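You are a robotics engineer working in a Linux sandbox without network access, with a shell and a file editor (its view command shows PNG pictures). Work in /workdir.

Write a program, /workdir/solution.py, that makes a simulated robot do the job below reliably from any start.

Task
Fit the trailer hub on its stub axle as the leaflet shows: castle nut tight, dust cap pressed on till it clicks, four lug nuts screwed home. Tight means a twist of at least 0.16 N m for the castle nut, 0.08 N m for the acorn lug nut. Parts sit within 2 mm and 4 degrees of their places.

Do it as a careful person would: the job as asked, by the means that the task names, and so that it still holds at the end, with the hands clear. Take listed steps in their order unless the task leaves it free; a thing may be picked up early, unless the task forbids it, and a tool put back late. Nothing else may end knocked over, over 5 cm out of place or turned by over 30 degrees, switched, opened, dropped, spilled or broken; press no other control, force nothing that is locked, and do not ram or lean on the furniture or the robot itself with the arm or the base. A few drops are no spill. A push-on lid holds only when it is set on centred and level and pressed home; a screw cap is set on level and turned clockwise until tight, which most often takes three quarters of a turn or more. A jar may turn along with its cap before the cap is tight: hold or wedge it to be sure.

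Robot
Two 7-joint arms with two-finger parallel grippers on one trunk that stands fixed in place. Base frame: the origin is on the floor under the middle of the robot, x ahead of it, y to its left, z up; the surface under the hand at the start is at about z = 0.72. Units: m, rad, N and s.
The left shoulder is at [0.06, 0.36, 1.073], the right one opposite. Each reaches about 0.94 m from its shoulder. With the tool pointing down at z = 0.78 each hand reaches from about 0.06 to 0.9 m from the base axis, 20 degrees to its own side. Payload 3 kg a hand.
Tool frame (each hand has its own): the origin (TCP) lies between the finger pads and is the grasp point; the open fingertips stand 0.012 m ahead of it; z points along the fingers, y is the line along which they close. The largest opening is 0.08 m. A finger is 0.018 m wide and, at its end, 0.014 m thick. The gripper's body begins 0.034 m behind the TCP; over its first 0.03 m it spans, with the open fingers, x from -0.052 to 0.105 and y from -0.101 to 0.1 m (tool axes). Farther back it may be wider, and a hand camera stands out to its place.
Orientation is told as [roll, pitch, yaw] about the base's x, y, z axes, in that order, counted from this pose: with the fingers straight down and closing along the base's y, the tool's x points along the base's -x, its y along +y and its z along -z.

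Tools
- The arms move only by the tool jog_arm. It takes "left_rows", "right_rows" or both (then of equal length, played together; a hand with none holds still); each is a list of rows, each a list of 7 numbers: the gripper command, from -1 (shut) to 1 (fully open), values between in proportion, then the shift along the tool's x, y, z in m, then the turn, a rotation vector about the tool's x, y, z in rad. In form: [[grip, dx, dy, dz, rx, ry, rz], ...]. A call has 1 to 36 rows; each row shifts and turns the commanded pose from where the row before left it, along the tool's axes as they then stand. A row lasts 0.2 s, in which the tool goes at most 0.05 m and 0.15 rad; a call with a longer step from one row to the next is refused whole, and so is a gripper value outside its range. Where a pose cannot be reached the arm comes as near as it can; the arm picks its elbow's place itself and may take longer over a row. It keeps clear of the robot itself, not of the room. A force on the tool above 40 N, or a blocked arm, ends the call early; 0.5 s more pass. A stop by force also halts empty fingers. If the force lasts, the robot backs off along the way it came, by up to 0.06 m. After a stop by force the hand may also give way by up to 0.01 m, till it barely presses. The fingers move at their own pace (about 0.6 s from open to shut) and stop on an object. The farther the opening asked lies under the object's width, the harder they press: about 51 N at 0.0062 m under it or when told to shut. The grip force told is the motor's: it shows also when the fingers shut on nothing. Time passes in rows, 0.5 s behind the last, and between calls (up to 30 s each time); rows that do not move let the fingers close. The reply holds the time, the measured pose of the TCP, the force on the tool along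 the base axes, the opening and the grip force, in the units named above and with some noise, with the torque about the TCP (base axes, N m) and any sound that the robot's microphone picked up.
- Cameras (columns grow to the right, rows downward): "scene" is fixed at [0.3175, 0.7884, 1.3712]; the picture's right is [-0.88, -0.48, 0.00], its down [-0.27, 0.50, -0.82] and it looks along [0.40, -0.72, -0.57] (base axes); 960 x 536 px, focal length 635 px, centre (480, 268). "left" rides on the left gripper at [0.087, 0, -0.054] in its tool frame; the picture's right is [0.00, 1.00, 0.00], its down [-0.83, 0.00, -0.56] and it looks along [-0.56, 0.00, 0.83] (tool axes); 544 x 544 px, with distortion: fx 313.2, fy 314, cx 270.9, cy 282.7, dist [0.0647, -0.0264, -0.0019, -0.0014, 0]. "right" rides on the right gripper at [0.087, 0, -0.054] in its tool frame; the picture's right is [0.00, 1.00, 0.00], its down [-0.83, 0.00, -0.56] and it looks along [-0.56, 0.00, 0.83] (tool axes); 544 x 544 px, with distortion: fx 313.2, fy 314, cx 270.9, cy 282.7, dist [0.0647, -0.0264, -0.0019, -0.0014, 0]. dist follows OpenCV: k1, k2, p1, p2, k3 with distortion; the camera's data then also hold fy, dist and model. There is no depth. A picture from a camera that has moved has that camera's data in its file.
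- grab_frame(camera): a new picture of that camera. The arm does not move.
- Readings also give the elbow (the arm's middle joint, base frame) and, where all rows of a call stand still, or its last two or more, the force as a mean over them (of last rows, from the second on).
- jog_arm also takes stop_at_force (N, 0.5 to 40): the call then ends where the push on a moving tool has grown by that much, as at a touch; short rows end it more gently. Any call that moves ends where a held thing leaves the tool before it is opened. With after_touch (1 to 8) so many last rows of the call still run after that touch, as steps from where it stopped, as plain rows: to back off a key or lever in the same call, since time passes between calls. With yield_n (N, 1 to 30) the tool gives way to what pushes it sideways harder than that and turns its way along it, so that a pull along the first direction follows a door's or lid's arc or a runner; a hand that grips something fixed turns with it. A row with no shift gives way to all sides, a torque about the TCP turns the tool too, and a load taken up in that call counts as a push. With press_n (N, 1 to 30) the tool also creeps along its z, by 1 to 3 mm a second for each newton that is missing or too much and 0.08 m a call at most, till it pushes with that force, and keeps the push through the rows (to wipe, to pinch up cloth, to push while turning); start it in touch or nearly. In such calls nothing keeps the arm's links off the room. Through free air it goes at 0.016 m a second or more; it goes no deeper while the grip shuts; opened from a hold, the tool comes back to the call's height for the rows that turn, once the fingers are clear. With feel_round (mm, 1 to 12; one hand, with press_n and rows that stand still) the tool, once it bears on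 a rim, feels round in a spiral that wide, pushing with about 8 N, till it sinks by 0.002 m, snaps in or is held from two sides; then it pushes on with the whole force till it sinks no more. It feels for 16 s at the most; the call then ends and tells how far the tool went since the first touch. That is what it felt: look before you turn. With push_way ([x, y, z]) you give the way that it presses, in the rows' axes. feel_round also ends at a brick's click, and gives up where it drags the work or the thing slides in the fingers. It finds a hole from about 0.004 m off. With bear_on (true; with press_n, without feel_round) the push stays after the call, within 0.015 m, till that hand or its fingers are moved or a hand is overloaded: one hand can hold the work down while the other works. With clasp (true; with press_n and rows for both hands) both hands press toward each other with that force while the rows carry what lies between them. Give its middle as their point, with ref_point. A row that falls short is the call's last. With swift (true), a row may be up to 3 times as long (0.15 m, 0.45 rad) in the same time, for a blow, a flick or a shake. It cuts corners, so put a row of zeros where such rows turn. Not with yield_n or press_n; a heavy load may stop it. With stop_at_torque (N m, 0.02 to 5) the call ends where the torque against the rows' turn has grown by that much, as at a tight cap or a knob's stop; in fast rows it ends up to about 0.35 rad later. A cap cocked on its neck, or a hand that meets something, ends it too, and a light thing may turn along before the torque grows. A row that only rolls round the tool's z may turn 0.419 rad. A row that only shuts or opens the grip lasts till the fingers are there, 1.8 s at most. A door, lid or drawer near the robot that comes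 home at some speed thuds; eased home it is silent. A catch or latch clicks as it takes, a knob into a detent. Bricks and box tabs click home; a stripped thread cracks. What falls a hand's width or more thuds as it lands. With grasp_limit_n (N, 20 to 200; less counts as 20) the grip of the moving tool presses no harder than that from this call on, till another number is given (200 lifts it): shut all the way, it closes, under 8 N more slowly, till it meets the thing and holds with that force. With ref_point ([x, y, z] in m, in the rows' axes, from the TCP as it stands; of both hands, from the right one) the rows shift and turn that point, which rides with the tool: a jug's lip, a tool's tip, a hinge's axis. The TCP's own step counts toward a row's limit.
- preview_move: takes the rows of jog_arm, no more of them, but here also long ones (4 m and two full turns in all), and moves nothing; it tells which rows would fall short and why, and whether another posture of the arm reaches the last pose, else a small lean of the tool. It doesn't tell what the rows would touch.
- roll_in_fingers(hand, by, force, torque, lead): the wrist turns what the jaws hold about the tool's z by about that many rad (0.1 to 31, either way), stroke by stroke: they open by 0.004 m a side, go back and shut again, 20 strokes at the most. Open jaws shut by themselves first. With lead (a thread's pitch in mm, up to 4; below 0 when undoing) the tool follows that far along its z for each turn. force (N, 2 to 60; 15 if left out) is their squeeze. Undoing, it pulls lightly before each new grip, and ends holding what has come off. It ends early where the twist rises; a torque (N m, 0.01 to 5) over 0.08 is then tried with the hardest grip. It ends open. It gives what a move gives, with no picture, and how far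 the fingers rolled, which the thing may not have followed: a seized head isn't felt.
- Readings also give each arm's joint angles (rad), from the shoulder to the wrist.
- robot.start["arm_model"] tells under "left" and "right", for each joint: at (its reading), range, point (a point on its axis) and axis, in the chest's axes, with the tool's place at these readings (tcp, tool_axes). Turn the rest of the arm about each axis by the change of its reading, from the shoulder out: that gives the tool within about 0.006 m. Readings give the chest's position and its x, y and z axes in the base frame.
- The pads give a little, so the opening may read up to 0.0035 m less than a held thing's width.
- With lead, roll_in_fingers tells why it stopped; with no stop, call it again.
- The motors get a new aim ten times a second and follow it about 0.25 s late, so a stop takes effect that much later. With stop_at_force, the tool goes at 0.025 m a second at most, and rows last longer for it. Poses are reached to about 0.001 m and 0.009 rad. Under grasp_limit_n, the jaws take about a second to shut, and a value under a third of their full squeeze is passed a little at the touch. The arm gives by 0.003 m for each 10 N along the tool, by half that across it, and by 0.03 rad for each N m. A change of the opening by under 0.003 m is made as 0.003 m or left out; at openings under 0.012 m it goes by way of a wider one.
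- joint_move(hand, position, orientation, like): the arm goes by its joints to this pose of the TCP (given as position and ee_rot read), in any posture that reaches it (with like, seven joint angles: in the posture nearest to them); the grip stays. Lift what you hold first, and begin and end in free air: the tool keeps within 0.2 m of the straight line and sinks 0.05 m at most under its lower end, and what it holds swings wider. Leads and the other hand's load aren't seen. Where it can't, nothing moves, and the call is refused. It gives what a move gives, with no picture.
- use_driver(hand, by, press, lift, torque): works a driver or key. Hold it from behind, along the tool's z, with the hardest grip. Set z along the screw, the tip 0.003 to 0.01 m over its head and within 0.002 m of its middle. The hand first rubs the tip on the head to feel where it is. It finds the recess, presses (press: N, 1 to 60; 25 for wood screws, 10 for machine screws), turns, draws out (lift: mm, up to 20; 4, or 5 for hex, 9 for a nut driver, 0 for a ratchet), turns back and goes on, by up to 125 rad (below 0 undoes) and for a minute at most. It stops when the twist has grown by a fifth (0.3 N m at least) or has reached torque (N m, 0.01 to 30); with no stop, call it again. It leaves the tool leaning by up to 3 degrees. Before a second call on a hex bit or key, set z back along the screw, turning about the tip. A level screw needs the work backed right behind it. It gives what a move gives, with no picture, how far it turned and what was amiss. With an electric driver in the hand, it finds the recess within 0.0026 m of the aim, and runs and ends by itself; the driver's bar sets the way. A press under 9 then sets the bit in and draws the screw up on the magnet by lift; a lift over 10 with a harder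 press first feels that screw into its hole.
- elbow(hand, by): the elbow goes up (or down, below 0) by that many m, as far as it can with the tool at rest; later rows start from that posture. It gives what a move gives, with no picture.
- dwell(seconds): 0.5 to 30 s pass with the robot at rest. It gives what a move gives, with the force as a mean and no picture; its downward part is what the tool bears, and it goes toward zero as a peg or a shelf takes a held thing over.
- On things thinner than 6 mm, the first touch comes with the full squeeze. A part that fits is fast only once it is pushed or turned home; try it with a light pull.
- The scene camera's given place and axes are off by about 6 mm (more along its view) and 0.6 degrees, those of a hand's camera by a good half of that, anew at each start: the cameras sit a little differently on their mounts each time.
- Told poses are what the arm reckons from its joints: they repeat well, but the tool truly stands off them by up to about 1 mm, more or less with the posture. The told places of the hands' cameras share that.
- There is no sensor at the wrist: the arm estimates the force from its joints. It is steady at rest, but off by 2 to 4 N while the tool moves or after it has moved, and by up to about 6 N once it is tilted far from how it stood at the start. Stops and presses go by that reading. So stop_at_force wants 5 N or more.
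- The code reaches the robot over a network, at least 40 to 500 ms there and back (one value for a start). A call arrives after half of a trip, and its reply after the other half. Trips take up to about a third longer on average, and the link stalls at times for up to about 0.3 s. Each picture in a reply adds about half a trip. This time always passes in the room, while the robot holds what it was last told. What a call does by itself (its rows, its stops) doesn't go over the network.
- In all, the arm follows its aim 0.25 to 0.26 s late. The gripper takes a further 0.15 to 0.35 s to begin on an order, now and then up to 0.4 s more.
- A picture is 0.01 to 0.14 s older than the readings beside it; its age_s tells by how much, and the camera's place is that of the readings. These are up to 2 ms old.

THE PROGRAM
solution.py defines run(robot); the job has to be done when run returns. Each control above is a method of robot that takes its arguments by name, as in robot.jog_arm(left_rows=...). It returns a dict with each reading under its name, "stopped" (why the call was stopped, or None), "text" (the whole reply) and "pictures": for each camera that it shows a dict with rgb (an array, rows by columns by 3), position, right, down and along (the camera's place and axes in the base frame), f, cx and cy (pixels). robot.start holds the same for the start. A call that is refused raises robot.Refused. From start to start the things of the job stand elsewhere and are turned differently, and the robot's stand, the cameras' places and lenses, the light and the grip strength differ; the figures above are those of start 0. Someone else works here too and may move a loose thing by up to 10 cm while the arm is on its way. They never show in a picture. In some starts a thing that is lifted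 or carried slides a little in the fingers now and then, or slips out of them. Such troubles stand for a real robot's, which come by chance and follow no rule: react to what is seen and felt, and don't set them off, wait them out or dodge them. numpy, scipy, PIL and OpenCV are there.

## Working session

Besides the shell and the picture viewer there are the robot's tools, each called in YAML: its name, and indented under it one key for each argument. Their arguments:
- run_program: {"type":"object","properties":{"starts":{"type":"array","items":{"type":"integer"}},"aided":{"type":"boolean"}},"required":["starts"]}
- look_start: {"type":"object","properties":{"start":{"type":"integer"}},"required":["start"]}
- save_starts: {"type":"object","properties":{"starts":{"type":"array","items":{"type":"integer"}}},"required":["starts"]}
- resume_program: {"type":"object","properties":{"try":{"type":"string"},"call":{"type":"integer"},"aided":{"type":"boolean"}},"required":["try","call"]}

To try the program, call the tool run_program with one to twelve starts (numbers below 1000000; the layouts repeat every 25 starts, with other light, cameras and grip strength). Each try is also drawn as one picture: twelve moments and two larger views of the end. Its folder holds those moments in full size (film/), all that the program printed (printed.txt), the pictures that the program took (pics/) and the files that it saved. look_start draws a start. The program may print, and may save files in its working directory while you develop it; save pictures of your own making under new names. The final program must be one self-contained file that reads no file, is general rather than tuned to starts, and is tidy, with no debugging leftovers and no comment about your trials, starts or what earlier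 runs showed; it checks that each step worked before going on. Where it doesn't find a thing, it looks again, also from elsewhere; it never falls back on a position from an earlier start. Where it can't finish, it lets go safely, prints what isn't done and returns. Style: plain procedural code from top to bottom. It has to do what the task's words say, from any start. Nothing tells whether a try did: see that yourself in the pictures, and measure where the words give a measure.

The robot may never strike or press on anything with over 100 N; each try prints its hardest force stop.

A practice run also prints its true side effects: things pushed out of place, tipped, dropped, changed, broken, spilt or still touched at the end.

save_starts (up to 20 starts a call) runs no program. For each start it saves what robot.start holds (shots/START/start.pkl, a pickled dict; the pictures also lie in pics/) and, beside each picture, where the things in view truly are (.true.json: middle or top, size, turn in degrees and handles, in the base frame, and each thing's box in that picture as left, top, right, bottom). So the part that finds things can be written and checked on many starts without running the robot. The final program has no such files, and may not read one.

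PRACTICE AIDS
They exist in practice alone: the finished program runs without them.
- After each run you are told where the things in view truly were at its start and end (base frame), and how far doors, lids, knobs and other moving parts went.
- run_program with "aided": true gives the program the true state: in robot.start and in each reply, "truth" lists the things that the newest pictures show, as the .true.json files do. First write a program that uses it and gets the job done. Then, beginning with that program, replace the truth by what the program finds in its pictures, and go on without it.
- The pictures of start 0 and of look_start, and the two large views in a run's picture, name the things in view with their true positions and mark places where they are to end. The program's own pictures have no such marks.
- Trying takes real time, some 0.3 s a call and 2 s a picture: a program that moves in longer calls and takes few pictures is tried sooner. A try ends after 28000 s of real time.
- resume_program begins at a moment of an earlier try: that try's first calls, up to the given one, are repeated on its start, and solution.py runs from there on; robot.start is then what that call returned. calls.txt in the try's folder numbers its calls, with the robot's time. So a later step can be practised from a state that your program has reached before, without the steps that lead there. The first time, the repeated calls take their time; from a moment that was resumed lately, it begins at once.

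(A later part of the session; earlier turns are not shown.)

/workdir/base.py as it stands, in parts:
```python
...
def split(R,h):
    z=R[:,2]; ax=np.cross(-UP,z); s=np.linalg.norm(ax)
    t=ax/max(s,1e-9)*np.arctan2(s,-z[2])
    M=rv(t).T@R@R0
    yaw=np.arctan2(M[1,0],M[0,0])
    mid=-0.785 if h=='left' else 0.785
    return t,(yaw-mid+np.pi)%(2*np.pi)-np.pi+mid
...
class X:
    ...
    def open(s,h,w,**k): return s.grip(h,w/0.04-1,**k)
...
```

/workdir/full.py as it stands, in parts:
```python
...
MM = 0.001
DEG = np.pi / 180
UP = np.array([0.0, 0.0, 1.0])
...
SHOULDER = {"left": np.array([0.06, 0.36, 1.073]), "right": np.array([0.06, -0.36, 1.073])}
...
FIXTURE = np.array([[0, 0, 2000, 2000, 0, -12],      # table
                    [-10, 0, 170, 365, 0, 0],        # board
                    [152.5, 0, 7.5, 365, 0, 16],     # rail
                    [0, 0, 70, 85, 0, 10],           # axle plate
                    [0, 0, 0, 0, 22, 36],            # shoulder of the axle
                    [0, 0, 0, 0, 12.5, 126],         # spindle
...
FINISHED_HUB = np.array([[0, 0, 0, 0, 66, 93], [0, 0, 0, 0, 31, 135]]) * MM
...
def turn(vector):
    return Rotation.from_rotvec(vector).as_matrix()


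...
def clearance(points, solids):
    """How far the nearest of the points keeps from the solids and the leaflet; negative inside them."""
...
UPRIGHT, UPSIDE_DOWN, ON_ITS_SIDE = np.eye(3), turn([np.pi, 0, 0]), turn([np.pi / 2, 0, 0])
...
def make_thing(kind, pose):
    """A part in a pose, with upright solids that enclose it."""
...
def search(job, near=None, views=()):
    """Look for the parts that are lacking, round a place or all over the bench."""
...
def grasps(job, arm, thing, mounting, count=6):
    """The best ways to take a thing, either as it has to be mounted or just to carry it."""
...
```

```bash
cd /workdir && grep -n "castle" runs/049_start305/ev.txt | cut -c1-170 | head -24; echo; grep -n "castle" runs/049_start312/ev.txt | cut -c1-170 | head -24; grep -E "castle nut False|inner bearing False" t55.out | sort -k9 | tail -8
```

```text
14:92 107s   found castle nut(-118.2,253.5,4.4) tilt171 dir-58 TRUE d(248.2,-516.5,2.6) y89 t0
17:92 107s > inspect  L castle nut(-118.2,253.5,4.4) tilt171 dir-58 TRUE d(248.2,-516.5,2.6) y89 t0
18:101 147s   close castle nut fit[(-105.1,247.5,15.0) tilt168 dir-20 sh0.17 sc153] 3 views  TRUE d(235.1,-510.5,-8.0) y89 t0
21:153 206s   found castle nut(130.6,-262.7,4.1) tilt180 dir13 TRUE d(-0.6,-0.3,2.9) y89 t0
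24:153 206s > inspect  R castle nut(130.6,-262.7,4.1) tilt180 dir13 TRUE d(-0.6,-0.3,2.9) y89 t0
25:164 235s   close castle nut fit[(130.0,-262.7,8.3) tilt1 dir-136 sh0.31 sc455] 3 views  TRUE d(0.0,-0.3,-1.3) y89 t0
26:164 235s < inspect  = castle nut(129.9,-262.7,7.5) tilt0 dir-136 TRUE d(0.1,-0.3,-0.5) y89 t0 
49:206 297s > carry_out  plan[castle nut (129.9,-262.7,7.5) R m=False c=4.01]
50:208 303s   > pick_up  R castle nut(129.9,-262.7,7.5) tilt0 dir-136 TRUE d(0.1,-0.3,-0.5) y89 t0 [grasp[(123.9,-262.6,16.0) pitch37 o51 c2.81] x6]
53:219 322s   SCATTERED castle nut (-165.2,-223.1,10.7)
100:312 481s RESTART trailer(-3.0,323.0,38.0)t0 castle(-165.0,-222.0,7.0)t0 dust(-209.0,-55.0,9.0)t19 lug(-33.0,-158.0,10.0)t90 lug(-112.0,-357.0,10.0)t90 lug(-197.0,111.
110:402 588s   found castle nut(-164.8,-222.7,7.5) tilt0 dir-176 TRUE d(-0.2,0.7,-0.5) y135 t0
262:624 886s CHECKPOINT castle nut
263:624 886s > fit_on_axle  castle nut
264:624 886s   > fetch  castle nut
265:624 886s     > carry_out  plan[castle nut (-164.8,-222.7,7.5) L m=True c=0.03]
266:624 886s       > inspect  L castle nut(-164.8,-222.7,7.5) tilt0 dir-176 TRUE d(-0.2,-0.3,-0.5) y135 t0
267:633 896s         close castle nut fit[(-164.1,-222.3,7.1) tilt1 dir136 sh0.32 sc603] 3 views  TRUE d(-0.9,-0.7,-0.1) y135 t0
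268:633 896s       < inspect  = castle nut(-164.2,-222.3,7.5) tilt0 dir137 TRUE d(-0.8,-0.7,-0.5) y135 t0 
270:633 896s     > carry_out  plan[castle nut (-164.2,-222.3,7.5) L m=True c=0.03]
271:633 896s       > pick_up  L castle nut(-164.2,-222.3,7.5) tilt0 dir137 TRUE d(-0.8,-0.7,-0.5) y135 t0 [grasp[(-164.2,-222.3,13.5) pitch0 o46 c0.03] x6]
277:642 910s       see_held castle nut True was (-0.2,-0.0,6.2) up-0 fit (-0.3,-0.0,6.4) up0 sh 0.28 0.28 0.28 0.28 0.28 0.28 0.27 sc189 w29.4  TRUE in hand (-0.1,0.3,6.5
283:649 917s   > bring_home  castle nut
284:649 917s     > tighten_castle_nut  L

10:92 109s   found castle nut(25.0,-171.9,7.5) tilt0 dir78 TRUE d(-0.0,-0.1,-0.5) y-21 t0
39:134 204s > carry_out  plan[castle nut (25.0,-171.9,7.5) R m=False c=1.46]
40:134 204s   > inspect  R castle nut(25.0,-171.9,7.5) tilt0 dir78 TRUE d(-0.0,-0.1,-0.5) y-21 t0
41:143 214s     close castle nut fit[(25.1,-172.1,7.6) tilt0 dir-44 sh0.35 sc626] 3 views  TRUE d(-0.1,0.1,-0.6) y-21 t0
42:143 214s   < inspect  = castle nut(25.1,-172.1,7.5) tilt0 dir-43 TRUE d(-0.1,0.1,-0.5) y-21 t0 
44:143 214s > carry_out  plan[castle nut (25.1,-172.1,7.5) R m=False c=1.47]
45:143 214s   > pick_up  R castle nut(25.1,-172.1,7.5) tilt0 dir-43 TRUE d(-0.1,0.1,-0.5) y-21 t0 [grasp[(25.1,-172.1,16.0) pitch-12 o46 c0.27] x6]
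48:154 231s   SCATTERED castle nut (-189.6,-102.6,9.3)
95:240 344s RESTART trailer(52.0,330.0,38.0)t0 castle(-192.0,-103.0,2.0)t30 dust(-205.0,-310.0,10.0)t19 lug(-193.0,-197.0,-1.0)t90 lug(-57.0,-265.0,10.0)t90 lug(-67.0,-38
109:330 451s   found castle nut(-117.9,254.7,2.7) tilt172 dir-43 TRUE d(-74.1,-357.7,-0.7) y35 t30
112:330 451s > inspect  L castle nut(-117.9,254.7,2.7) tilt172 dir-43 TRUE d(-74.1,-357.7,-0.7) y35 t30
113:339 490s   close castle nut fit[(-104.1,247.3,14.7) tilt170 dir-43 sh0.17 sc146] 3 views  TRUE d(-87.9,-350.3,-12.7) y35 t30
116:391 547s   found castle nut(-192.0,-103.0,2.2) tilt29 dir-179 TRUE -
119:391 547s > inspect  L castle nut(-192.0,-103.0,2.2) tilt29 dir-179 TRUE -
120:400 567s   close castle nut fit[(-192.0,-103.0,2.1) tilt28 dir180 sh0.31 sc511] 3 views  TRUE d(-0.0,-0.0,-0.1) y35 t30
121:400 567s < inspect  = castle nut(-192.0,-103.0,2.1) tilt28 dir180 TRUE d(-0.0,-0.0,-0.1) y35 t30 
256:571 790s CHECKPOINT castle nut
257:571 790s > fit_on_axle  castle nut
258:571 790s   > fetch  castle nut
259:571 790s     > carry_out  plan[castle nut (-192.0,-103.0,2.1) L m=True c=0.81]
260:571 790s       > pick_up  L castle nut(-192.0,-103.0,2.1) tilt28 dir180 TRUE - [grasp[(-193.0,-105.1,12.3) pitch-25 o46 c0.81] x6]
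266:580 803s       see_held castle nut True was (4.2,0.0,9.4) up0 fit (5.3,-0.0,9.2) up-1 sh 0.33 0.33 0.33 0.33 0.33 0.31 0.31 sc254 w29.0  TRUE in hand (6.4,-0.2,9.0) t
274:599 823s   > bring_home  castle nut
275:599 823s     > tighten_castle_nut  L
inner bearing False 036_start164 295 was 0.06 moved 19 [0.04 0.06 0.04 0.04 0.04]
inner bearing False 043_start182 287 was 0.07 moved 2 [0.07 0.12 0.07 0.07 0.07]
inner bearing False 043_start182 627 was 0.19 moved 4 [0.21 0.34 0.22 0.22 0.22]
castle nut False 043_start176 500 was 0.07 moved 5 [0.06 0.09 0.06 0.07 0.07]
castle nut False 043_start176 103 was 0.07 moved 6 [0.09 0.13 0.1  0.1  0.1 ]
castle nut False 043_start194 101 was 0.1 moved 7 [0.06 0.07 0.06 0.07 0.07]
castle nut False 049_start305 101 was 0.17 moved 7 [0.14 0.24 0.15 0.15 0.14]
castle nut False 043_start176 625 was 0.05 moved 9 [0.06 0.09 0.07 0.07 0.05]
```

```bash
cd /workdir && cat > t56.py <<'E'
import glob,re,numpy as np,collections
T=collections.defaultdict(list)
for f in sorted(glob.glob('runs/0[34]*/ev.txt')):
    if f<'runs/036': continue
    for l in open(f):
        m=re.search(r'upright (.*?) fit\[\((.*?)\).*sh([-\d.]+) sc([-\d]+)\].* (\d) views\s+TRUE (?:d\((.*?)\))?',l)
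        if m:
            d=np.linalg.norm(eval(m[6])) if m[6] else 999
            T[m[1],bool(d<8)].append((float(m[3]),f[5:8]+f[14:-7],l.split()[0]))
        m=re.search(r'see_held (.*?) (True|False) .* sh (.*?) sc',l)
        if m: T['held '+m[1],m[2]=='True'].append((max(map(float,m[3].split())),f[5:8]+f[14:-7],l.split()[0]))
for k,v in sorted(T.items()):
    v.sort(); print(k,len(v),'med',v[len(v)//2][0], [x[0] for x in v[:6]],'..',[x[0] for x in v[-6:]], v[0][1:],v[-1][1:])
E
python t56.py; sed -n 75,243p src/j_mount.py
```

```text
('capped hub', False) 212 med 0.35 [0.25, 0.25, 0.26, 0.26, 0.26, 0.26] .. [0.46, 0.46, 0.47, 0.47, 0.47, 0.49] ('045207', '1105') ('045202', '614')
('castle nut', True) 34 med 0.32 [0.23, 0.26, 0.26, 0.27, 0.28, 0.29] .. [0.34, 0.34, 0.35, 0.35, 0.35, 0.36] ('047314', '808') ('049313', '653')
('dust cap', True) 33 med 0.47 [0.35, 0.42, 0.43, 0.43, 0.43, 0.43] .. [0.5, 0.5, 0.5, 0.51, 0.52, 0.53] ('043178', '445') ('049313', '716')
('held castle nut', True) 39 med 0.3 [0.12, 0.19, 0.23, 0.26, 0.26, 0.27] .. [0.33, 0.33, 0.33, 0.34, 0.35, 0.36] ('043190', '334') ('042162', '33')
('held dust cap', False) 1 med 0.1 [0.1] .. [0.1] ('047309', '717') ('047309', '717')
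('held dust cap', True) 35 med 0.29 [0.2, 0.21, 0.21, 0.21, 0.22, 0.23] .. [0.34, 0.35, 0.35, 0.36, 0.37, 0.47] ('043178', '425') ('049305', '709')
('held hub', True) 45 med 0.26 [0.2, 0.21, 0.21, 0.21, 0.21, 0.21] .. [0.29, 0.29, 0.3, 0.3, 0.3, 0.3] ('045201', '211') ('049316', '431')
('held inner bearing', True) 42 med 0.29 [0.19, 0.22, 0.23, 0.25, 0.25, 0.26] .. [0.33, 0.33, 0.33, 0.33, 0.34, 0.44] ('043178', '227') ('036168', '287')
('held lug nut', True) 135 med 0.31 [0.25, 0.25, 0.25, 0.26, 0.26, 0.27] .. [0.37, 0.37, 0.37, 0.37, 0.37, 0.37] ('045223', '952') ('049302', '1031')
('held outer bearing', False) 1 med 0.1 [0.1] .. [0.1] ('036168', '501') ('036168', '501')
('held outer bearing', True) 41 med 0.28 [0.22, 0.23, 0.23, 0.23, 0.23, 0.24] .. [0.32, 0.32, 0.33, 0.36, 0.38, 0.49] ('047309', '517') ('036165', '292')
('held seal', False) 31 med 0.04 [0.01, 0.02, 0.02, 0.02, 0.02, 0.02] .. [0.12, 0.14, 0.14, 0.15, 0.17, 0.18] ('049308', '407') ('049319', '376')
('held seal', True) 93 med 0.37 [0.2, 0.21, 0.23, 0.23, 0.23, 0.25] .. [0.43, 0.44, 0.45, 0.45, 0.46, 0.47] ('043178', '138') ('049308', '460')
('held washer', True) 39 med 0.33 [0.23, 0.23, 0.23, 0.24, 0.25, 0.26] .. [0.36, 0.36, 0.36, 0.36, 0.37, 0.37] ('043178', '325') ('047314', '682')
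('hub', False) 8 med -0.0 [-0.01, -0.0, -0.0, -0.0, -0.0, 0.01] .. [-0.0, -0.0, -0.0, 0.01, 0.01, 0.01] ('036170', '234') ('036170', '276')
('hub', True) 38 med 0.42 [0.3, 0.36, 0.37, 0.38, 0.38, 0.38] .. [0.44, 0.44, 0.44, 0.44, 0.44, 0.44] ('036169', '301') ('049322', '469')
('inner bearing', False) 16 med 0.23 [0.2, 0.2, 0.2, 0.2, 0.21, 0.21] .. [0.24, 0.25, 0.25, 0.25, 0.25, 0.26] ('036164', '177') ('049308', '518')
('inner bearing', True) 59 med 0.3 [0.07, 0.07, 0.08, 0.08, 0.09, 0.09] .. [0.35, 0.35, 0.35, 0.35, 0.36, 0.36] ('043182', '464') ('047303', '438')
('lug nut', False) 77 med 0.07 [0.03, 0.03, 0.04, 0.04, 0.04, 0.04] .. [0.09, 0.09, 0.1, 0.1, 0.1, 0.12] ('045207', '572') ('045221', '922')
('lug nut', True) 135 med 0.29 [0.21, 0.22, 0.22, 0.23, 0.23, 0.23] .. [0.37, 0.37, 0.37, 0.37, 0.39, 0.39] ('045207', '1105') ('045202', '878')
('outer bearing', False) 8 med 0.15 [0.15, 0.15, 0.15, 0.15, 0.15, 0.15] .. [0.15, 0.15, 0.15, 0.15, 0.16, 0.18] ('036169', '342') ('036169', '374')
('outer bearing', True) 54 med 0.4 [0.19, 0.21, 0.27, 0.28, 0.3, 0.34] .. [0.42, 0.42, 0.42, 0.42, 0.44, 0.44] ('043192', '303') ('047303', '504')
('seal', False) 2 med 0.06 [0.06, 0.06] .. [0.06, 0.06] ('043178', '154') ('043178', '160')
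('seal', True) 58 med 0.39 [0.13, 0.17, 0.17, 0.18, 0.19, 0.21] .. [0.41, 0.41, 0.41, 0.41, 0.42, 0.43] ('043178', '185') ('045202', '130')
('washer', False) 21 med 0.25 [0.16, 0.18, 0.18, 0.19, 0.21, 0.21] .. [0.27, 0.28, 0.29, 0.29, 0.29, 0.29] ('047320', '579') ('047314', '695')
('washer', True) 39 med 0.32 [0.24, 0.25, 0.27, 0.28, 0.28, 0.28] .. [0.36, 0.37, 0.38, 0.4, 0.4, 0.4] ('043184', '390') ('049313', '554')
        set_fingers(arm, 47 * MM)
    if not lower_onto(arm, rim, narrow, rim - 8 * MM if kind == "castle nut" else lowest_height(job, arm), TAPS):
        return False
    let_go(arm, 0.17 - arm.place[2])
    return True


def push_down(job, arm, kind, yaw):
    """Level a ring that hangs askew on the spindle, with a fingertip on either side, so that it slides down."""
    arm.opening = 44 * MM if kind == "hub" else 28 * MM
    if travel(job, arm, (0.16 * UP, attitude(yaw)), margin=4 * MM):
        bottom = max(PARTS[kind].seat + SHAPES[kind].foot + FINGERTIP - 6 * MM, 98 * MM)
        move(arm, bottom * UP, attitude(yaw), step=2 * MM, stop_at_force=15)
        move(arm, 0.16 * UP, step=15 * MM)


def come_from_side(job, arm, height, opening):
    """Lean the hand far over, so that it can get down the spindle. Gives its way in, at whose start it stands."""
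    arm.opening = opening
    for yaw in np.array([200, 180, 220, 160]) * DEG:
        middle, axes = height * UP + 8 * MM * heading(yaw), attitude(yaw, -60 * DEG)
        way_in = route(arm, (middle + 50 * MM * (heading(yaw) + UP), axes), (middle, axes), 10 * MM)
        room = clearance(placed(HAND_POINTS, *map(np.array, zip(*way_in))), solids_of(job)).min()
        if room > 2 * MM and travel(job, arm, way_in[0], way_in, 4 * MM):
            return [place for place, _ in way_in]
    return None


def centre_seal(job, arm):
    """Where the seal has caught on the edge of its land, take it from the side and lead it to the middle."""
    views = look_at(job, arm, PARTS["seal"].seat * UP, 0.165, 3, subject=job.fitted[-1])
    fit = fit_askew("seal", views, grid_round((PARTS["seal"].seat + 4 * MM) * UP, 3 * MM), (5, 12))
    way_in = fit.share > PARTS["seal"].share and come_from_side(job, arm, 44 * MM, 66 * MM)
    if not way_in:
        return False
    if move(arm, way_in[-1] + fit.pose[0] * [1, 1, 0], step=10 * MM, stop_at_force=7):
        set_fingers(arm, 48 * MM, grasp_limit_n=200)
        move(arm, way_in[-1], step=2 * MM, stop_at_force=7)
        shift(arm, -2 * MM * UP, stop_at_force=7)
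        set_fingers(arm, 66 * MM)
    return move(arm, way_in[0], step=15 * MM)


def push_inner_bearing_home(job, arm):
    """Push the inner bearing down the foot of the spindle, with the corners of the fingertips on either side."""
    way_in = come_from_side(job, arm, 104 * MM, 30 * MM)
    if way_in:
        if move(arm, way_in[-1], step=10 * MM, stop_at_force=7):
            shift(arm, -41 * MM * UP, step=3 * MM, stop_at_force=12)
            move(arm, way_in[-1], step=15 * MM)
        move(arm, way_in[0], step=15 * MM)


def tighten_castle_nut(job, arm):
    """Turn the castle nut clockwise, stroke by stroke, till the twist rises twice running."""
    arm.opening, yaw, stops = 42 * MM, CASTLE_YAW, 0
    if not travel(job, arm, (0.16 * UP, attitude(yaw))):
        return False
    move(arm, CASTLE_GRIP * UP, step=10 * MM, stop_at_force=7)
    for _ in range(18 if abs(arm.place[2] - CASTLE_GRIP) < 3 * MM else 0):
        set_fingers(arm, 0, grasp_limit_n=40)
        if not 27 * MM < arm.width < 36 * MM:
            break
        end = yaw - 60 * DEG if stops else CASTLE_YAW - 240 * DEG
        move(arm, (CASTLE_GRIP - CASTLE_PITCH * (yaw - end) / (2 * np.pi)) * UP, attitude(end), angle=0.12,
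             stop_at_torque=0.45)
        reached = lean_and_yaw(arm, arm.place, arm.axes)[1]
        stops = 0 if "torque" not in arm.stopped else 1 if yaw - reached > 20 * DEG else stops + 1
        if stops == 2:
            break
        yaw = CASTLE_YAW + wrapped(reached - CASTLE_YAW + 25 * DEG, 60 * DEG) - 25 * DEG
        set_fingers(arm, 42 * MM)
        move(arm, CASTLE_GRIP * UP, attitude(yaw), angle=0.4)
    let_go(arm)
    return stops == 2


def has_clicked(arm):
    return "snap" in arm.heard or "click" in arm.heard


def press_cap_home(job, arm):
    """Press the cap down with the shut fingertips till it clicks."""
    home = PARTS["dust cap"].seat + SHAPES["dust cap"].foot + FINGERTIP
    if not travel(job, arm, ((home + 25 * MM) * UP, attitude(0.0))):
        return False
    set_fingers(arm, 0, grasp_limit_n=20)
    for force in (25, 32, 38):
        move(arm, (home + 10 * MM) * UP, step=10 * MM)
        move(arm, (home - 15 * MM) * UP, step=2 * MM, stop_at_force=force)
        if has_clicked(arm) or arm.place[2] < home - 4 * MM:
            break
    move(arm, (home + HOVER) * UP, step=15 * MM)
    return has_clicked(arm)


def shows_brass(view, radius, height):
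    """Whether the near side of a circle round the axle is yellow."""
    toward = np.arctan2(view.place[1], view.place[0])
    points = np.array([radius * heading(toward + angle * DEG) + height * UP for angle in range(-90, 91, 10)])
    red, _, blue = np.median(sample(view, view.rgb, points[None])[0], 0)
    return blue < 0.75 * red


def washer_lies_flat(views, fit):
    """The bearing under it looks much like a washer: it has to show brass, and not fit better up on the thread."""
    seat = PARTS["washer"].seat
    caught = fit_askew("washer", views, (seat + np.arange(5, 17, 2)[:, None] * MM) * UP, (0, 8, 16))
    if caught.pose[0][2] > seat + 4 * MM and caught.share > max(1.2 * fit.share, 0.33):
        return False
    return any(shows_brass(view, 16 * MM, seat + 1.5 * MM) for view in views)


def is_seated(job, kind, tolerance=2 * MM):
    """Look whether the part that was fitted last sits on the axle at its height."""
    seat, views = PARTS[kind].seat, []
    for _ in range(2):
        views += look_at(job, job.left, seat * UP, 0.14 + SHAPES[kind].radius, 2, views, job.fitted[-1])
        follow_board(job, views)
        fit = fit_upright(kind, views, np.zeros(3), np.array([seat]))
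        if (fit.share > PARTS[kind].share and abs(fit.pose[0][2] - seat) < tolerance
                and (kind != "washer" or washer_lies_flat(views, fit))):
            return True
    return False


def bring_home(job, kind):
    """Screw, press or nudge a part that is on the axle down to its seat. True once it is seen to be there."""
    if kind in ("castle nut", "dust cap"):
        finish = tighten_castle_nut if kind == "castle nut" else press_cap_home
        return any(finish(job, job.left) and is_seated(job, kind) for _ in range(3))
    for yaw in (-90, 0, -135):
        if is_seated(job, kind):
            return True
        if not (kind == "seal" and centre_seal(job, job.left)):
            push_down(job, job.left, kind, yaw * DEG)
        if kind == "inner bearing":
            push_inner_bearing_home(job, job.left)
    # The outer bearing may stay a little cocked in its cup, and the washer with it, till the castle nut draws them in.
    return is_seated(job, kind, (4 if kind in ("outer bearing", "washer") else 2) * MM)


def look_on_spindle(job, kind):
    """Where a part is caught askew on the spindle, count it among the loose things, so that it is taken again."""
    heights = np.arange(max(PARTS[kind].seat + 5 * MM, 93 * MM), AXLE_TOP + SHAPES[kind].foot + 3 * MM, 3 * MM)
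    views = look_at(job, job.left, heights.mean() * UP, 0.14 + SHAPES[kind].radius, 3)
    fit = fit_askew(kind, views, grid_round(np.zeros(3), 9 * MM, heights), (5, 15, 27, 40, 55))
    place, axes = fit.pose
    if fit.share > 0.2 and place[2] > heights[0] and (axes[2, 2] < np.cos(8 * DEG) or np.hypot(*place[:2]) > 2 * MM):
        job.loose.append(make_thing(kind, fit.pose))
        job.loose[-1].looked = job.left


def fit_on_axle(job, kind):
    """Fetch a part and fit it. One that was lost over the axle and lies nowhere beside it may have landed on it."""
    for _ in range(6):
        if not fetch(job, kind):
            return False
        job.left.heard = ""
        if not put_on_axle(job, job.left):
            recover(job, job.left)
            job.loose = [thing for thing in job.loose if np.hypot(*thing.pose[0][:2]) > 10 * MM]
        if lacking(job, kind):
            job.fitted.append(make_thing(kind, (PARTS[kind].seat * UP, UPRIGHT)))
            if bring_home(job, kind):
                return True
            job.fitted.pop()
            look_on_spindle(job, kind)
    return False
```

```bash
cd /workdir && cat > t57.py <<'E'
import sys,numpy as np
from full import *
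import full
def mkjob(o):
    arms={n:SimpleNamespace(name=n,origin=np.array(o),shoulder=SHOULDER[n]-o,opening=0.08,width=0.08,held=None) for n in('left','right')}
    return SimpleNamespace(**arms,loose=[],fitted=[],empty=[],unknown=FINISHED_HUB,todo=[],setbacks=0)
if __name__=='__main__':
  for oy in (0.02,0.17):
    job=mkjob([0.765,oy,0.732]); print('origin y',oy)
    ys=[-330,-290,-205,-110,-50,0,50,110,205,290]; print('   ',*['%5d'%y for y in ys])
    for x in (-155,-135,-115,-95,-55,-15):
        row=[]
        for y in ys:
            best=9
            if clearance(np.array([[x,y,0]])*MM,np.concatenate([FIXTURE[2:],FINISHED_HUB]))>0.026:
              for a in (-120,-100,-80,-60):
                t=make_thing('lug nut',(np.array([x,y,10.5])*MM,turn(UP*a*DEG)@ON_ITS_SIDE)); g=grasps(job,job.left,t,True,1)
                if g: best=min(best,g[0].cost)
            row.append(best)
        print('%4d'%x,*['%5.2f'%r for r in row])
E
export OMP_NUM_THREADS=1 OPENBLAS_NUM_THREADS=1; time python t57.py
```

```text
origin y 0.02
     -330  -290  -205  -110   -50     0    50   110   205   290
-155  1.13  0.35  0.34  0.33  0.34  0.34  0.34  0.35  0.36  0.35
-135  1.58  0.58  0.57  0.34  0.35  0.34  0.35  0.35  1.56  0.61
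-115  9.00  1.75  9.00  0.46  0.39  0.39  0.40  0.40  9.00  9.00
 -95  9.00  1.61  9.00  0.40  9.00  9.00  9.00  0.67  9.00  0.51
 -55  9.00  9.00  1.30  9.00  9.00  9.00  9.00  9.00  9.00  0.73
 -15  9.00  9.00  2.08  9.00  9.00  9.00  9.00  9.00  0.50  0.42
origin y 0.17
     -330  -290  -205  -110   -50     0    50   110   205   290
-155  0.33  0.34  0.33  0.34  0.35  0.35  0.36  0.36  0.37  0.38
-135  0.33  0.33  0.57  0.34  0.36  0.35  0.36  0.36  1.79  0.63
-115  0.39  0.40  9.00  0.47  0.40  0.41  0.42  0.41  9.00  9.00
 -95  0.41  0.92  9.00  0.40  9.00  9.00  9.00  0.68  9.00  0.52
 -55  0.51  0.40  0.64  9.00  9.00  9.00  9.00  9.00  9.00  1.18
 -15  1.01  0.61  0.39  9.00  9.00  9.00  9.00  9.00  0.50  0.43
real	0m3.656s
user	0m3.534s
sys	0m0.108s
```

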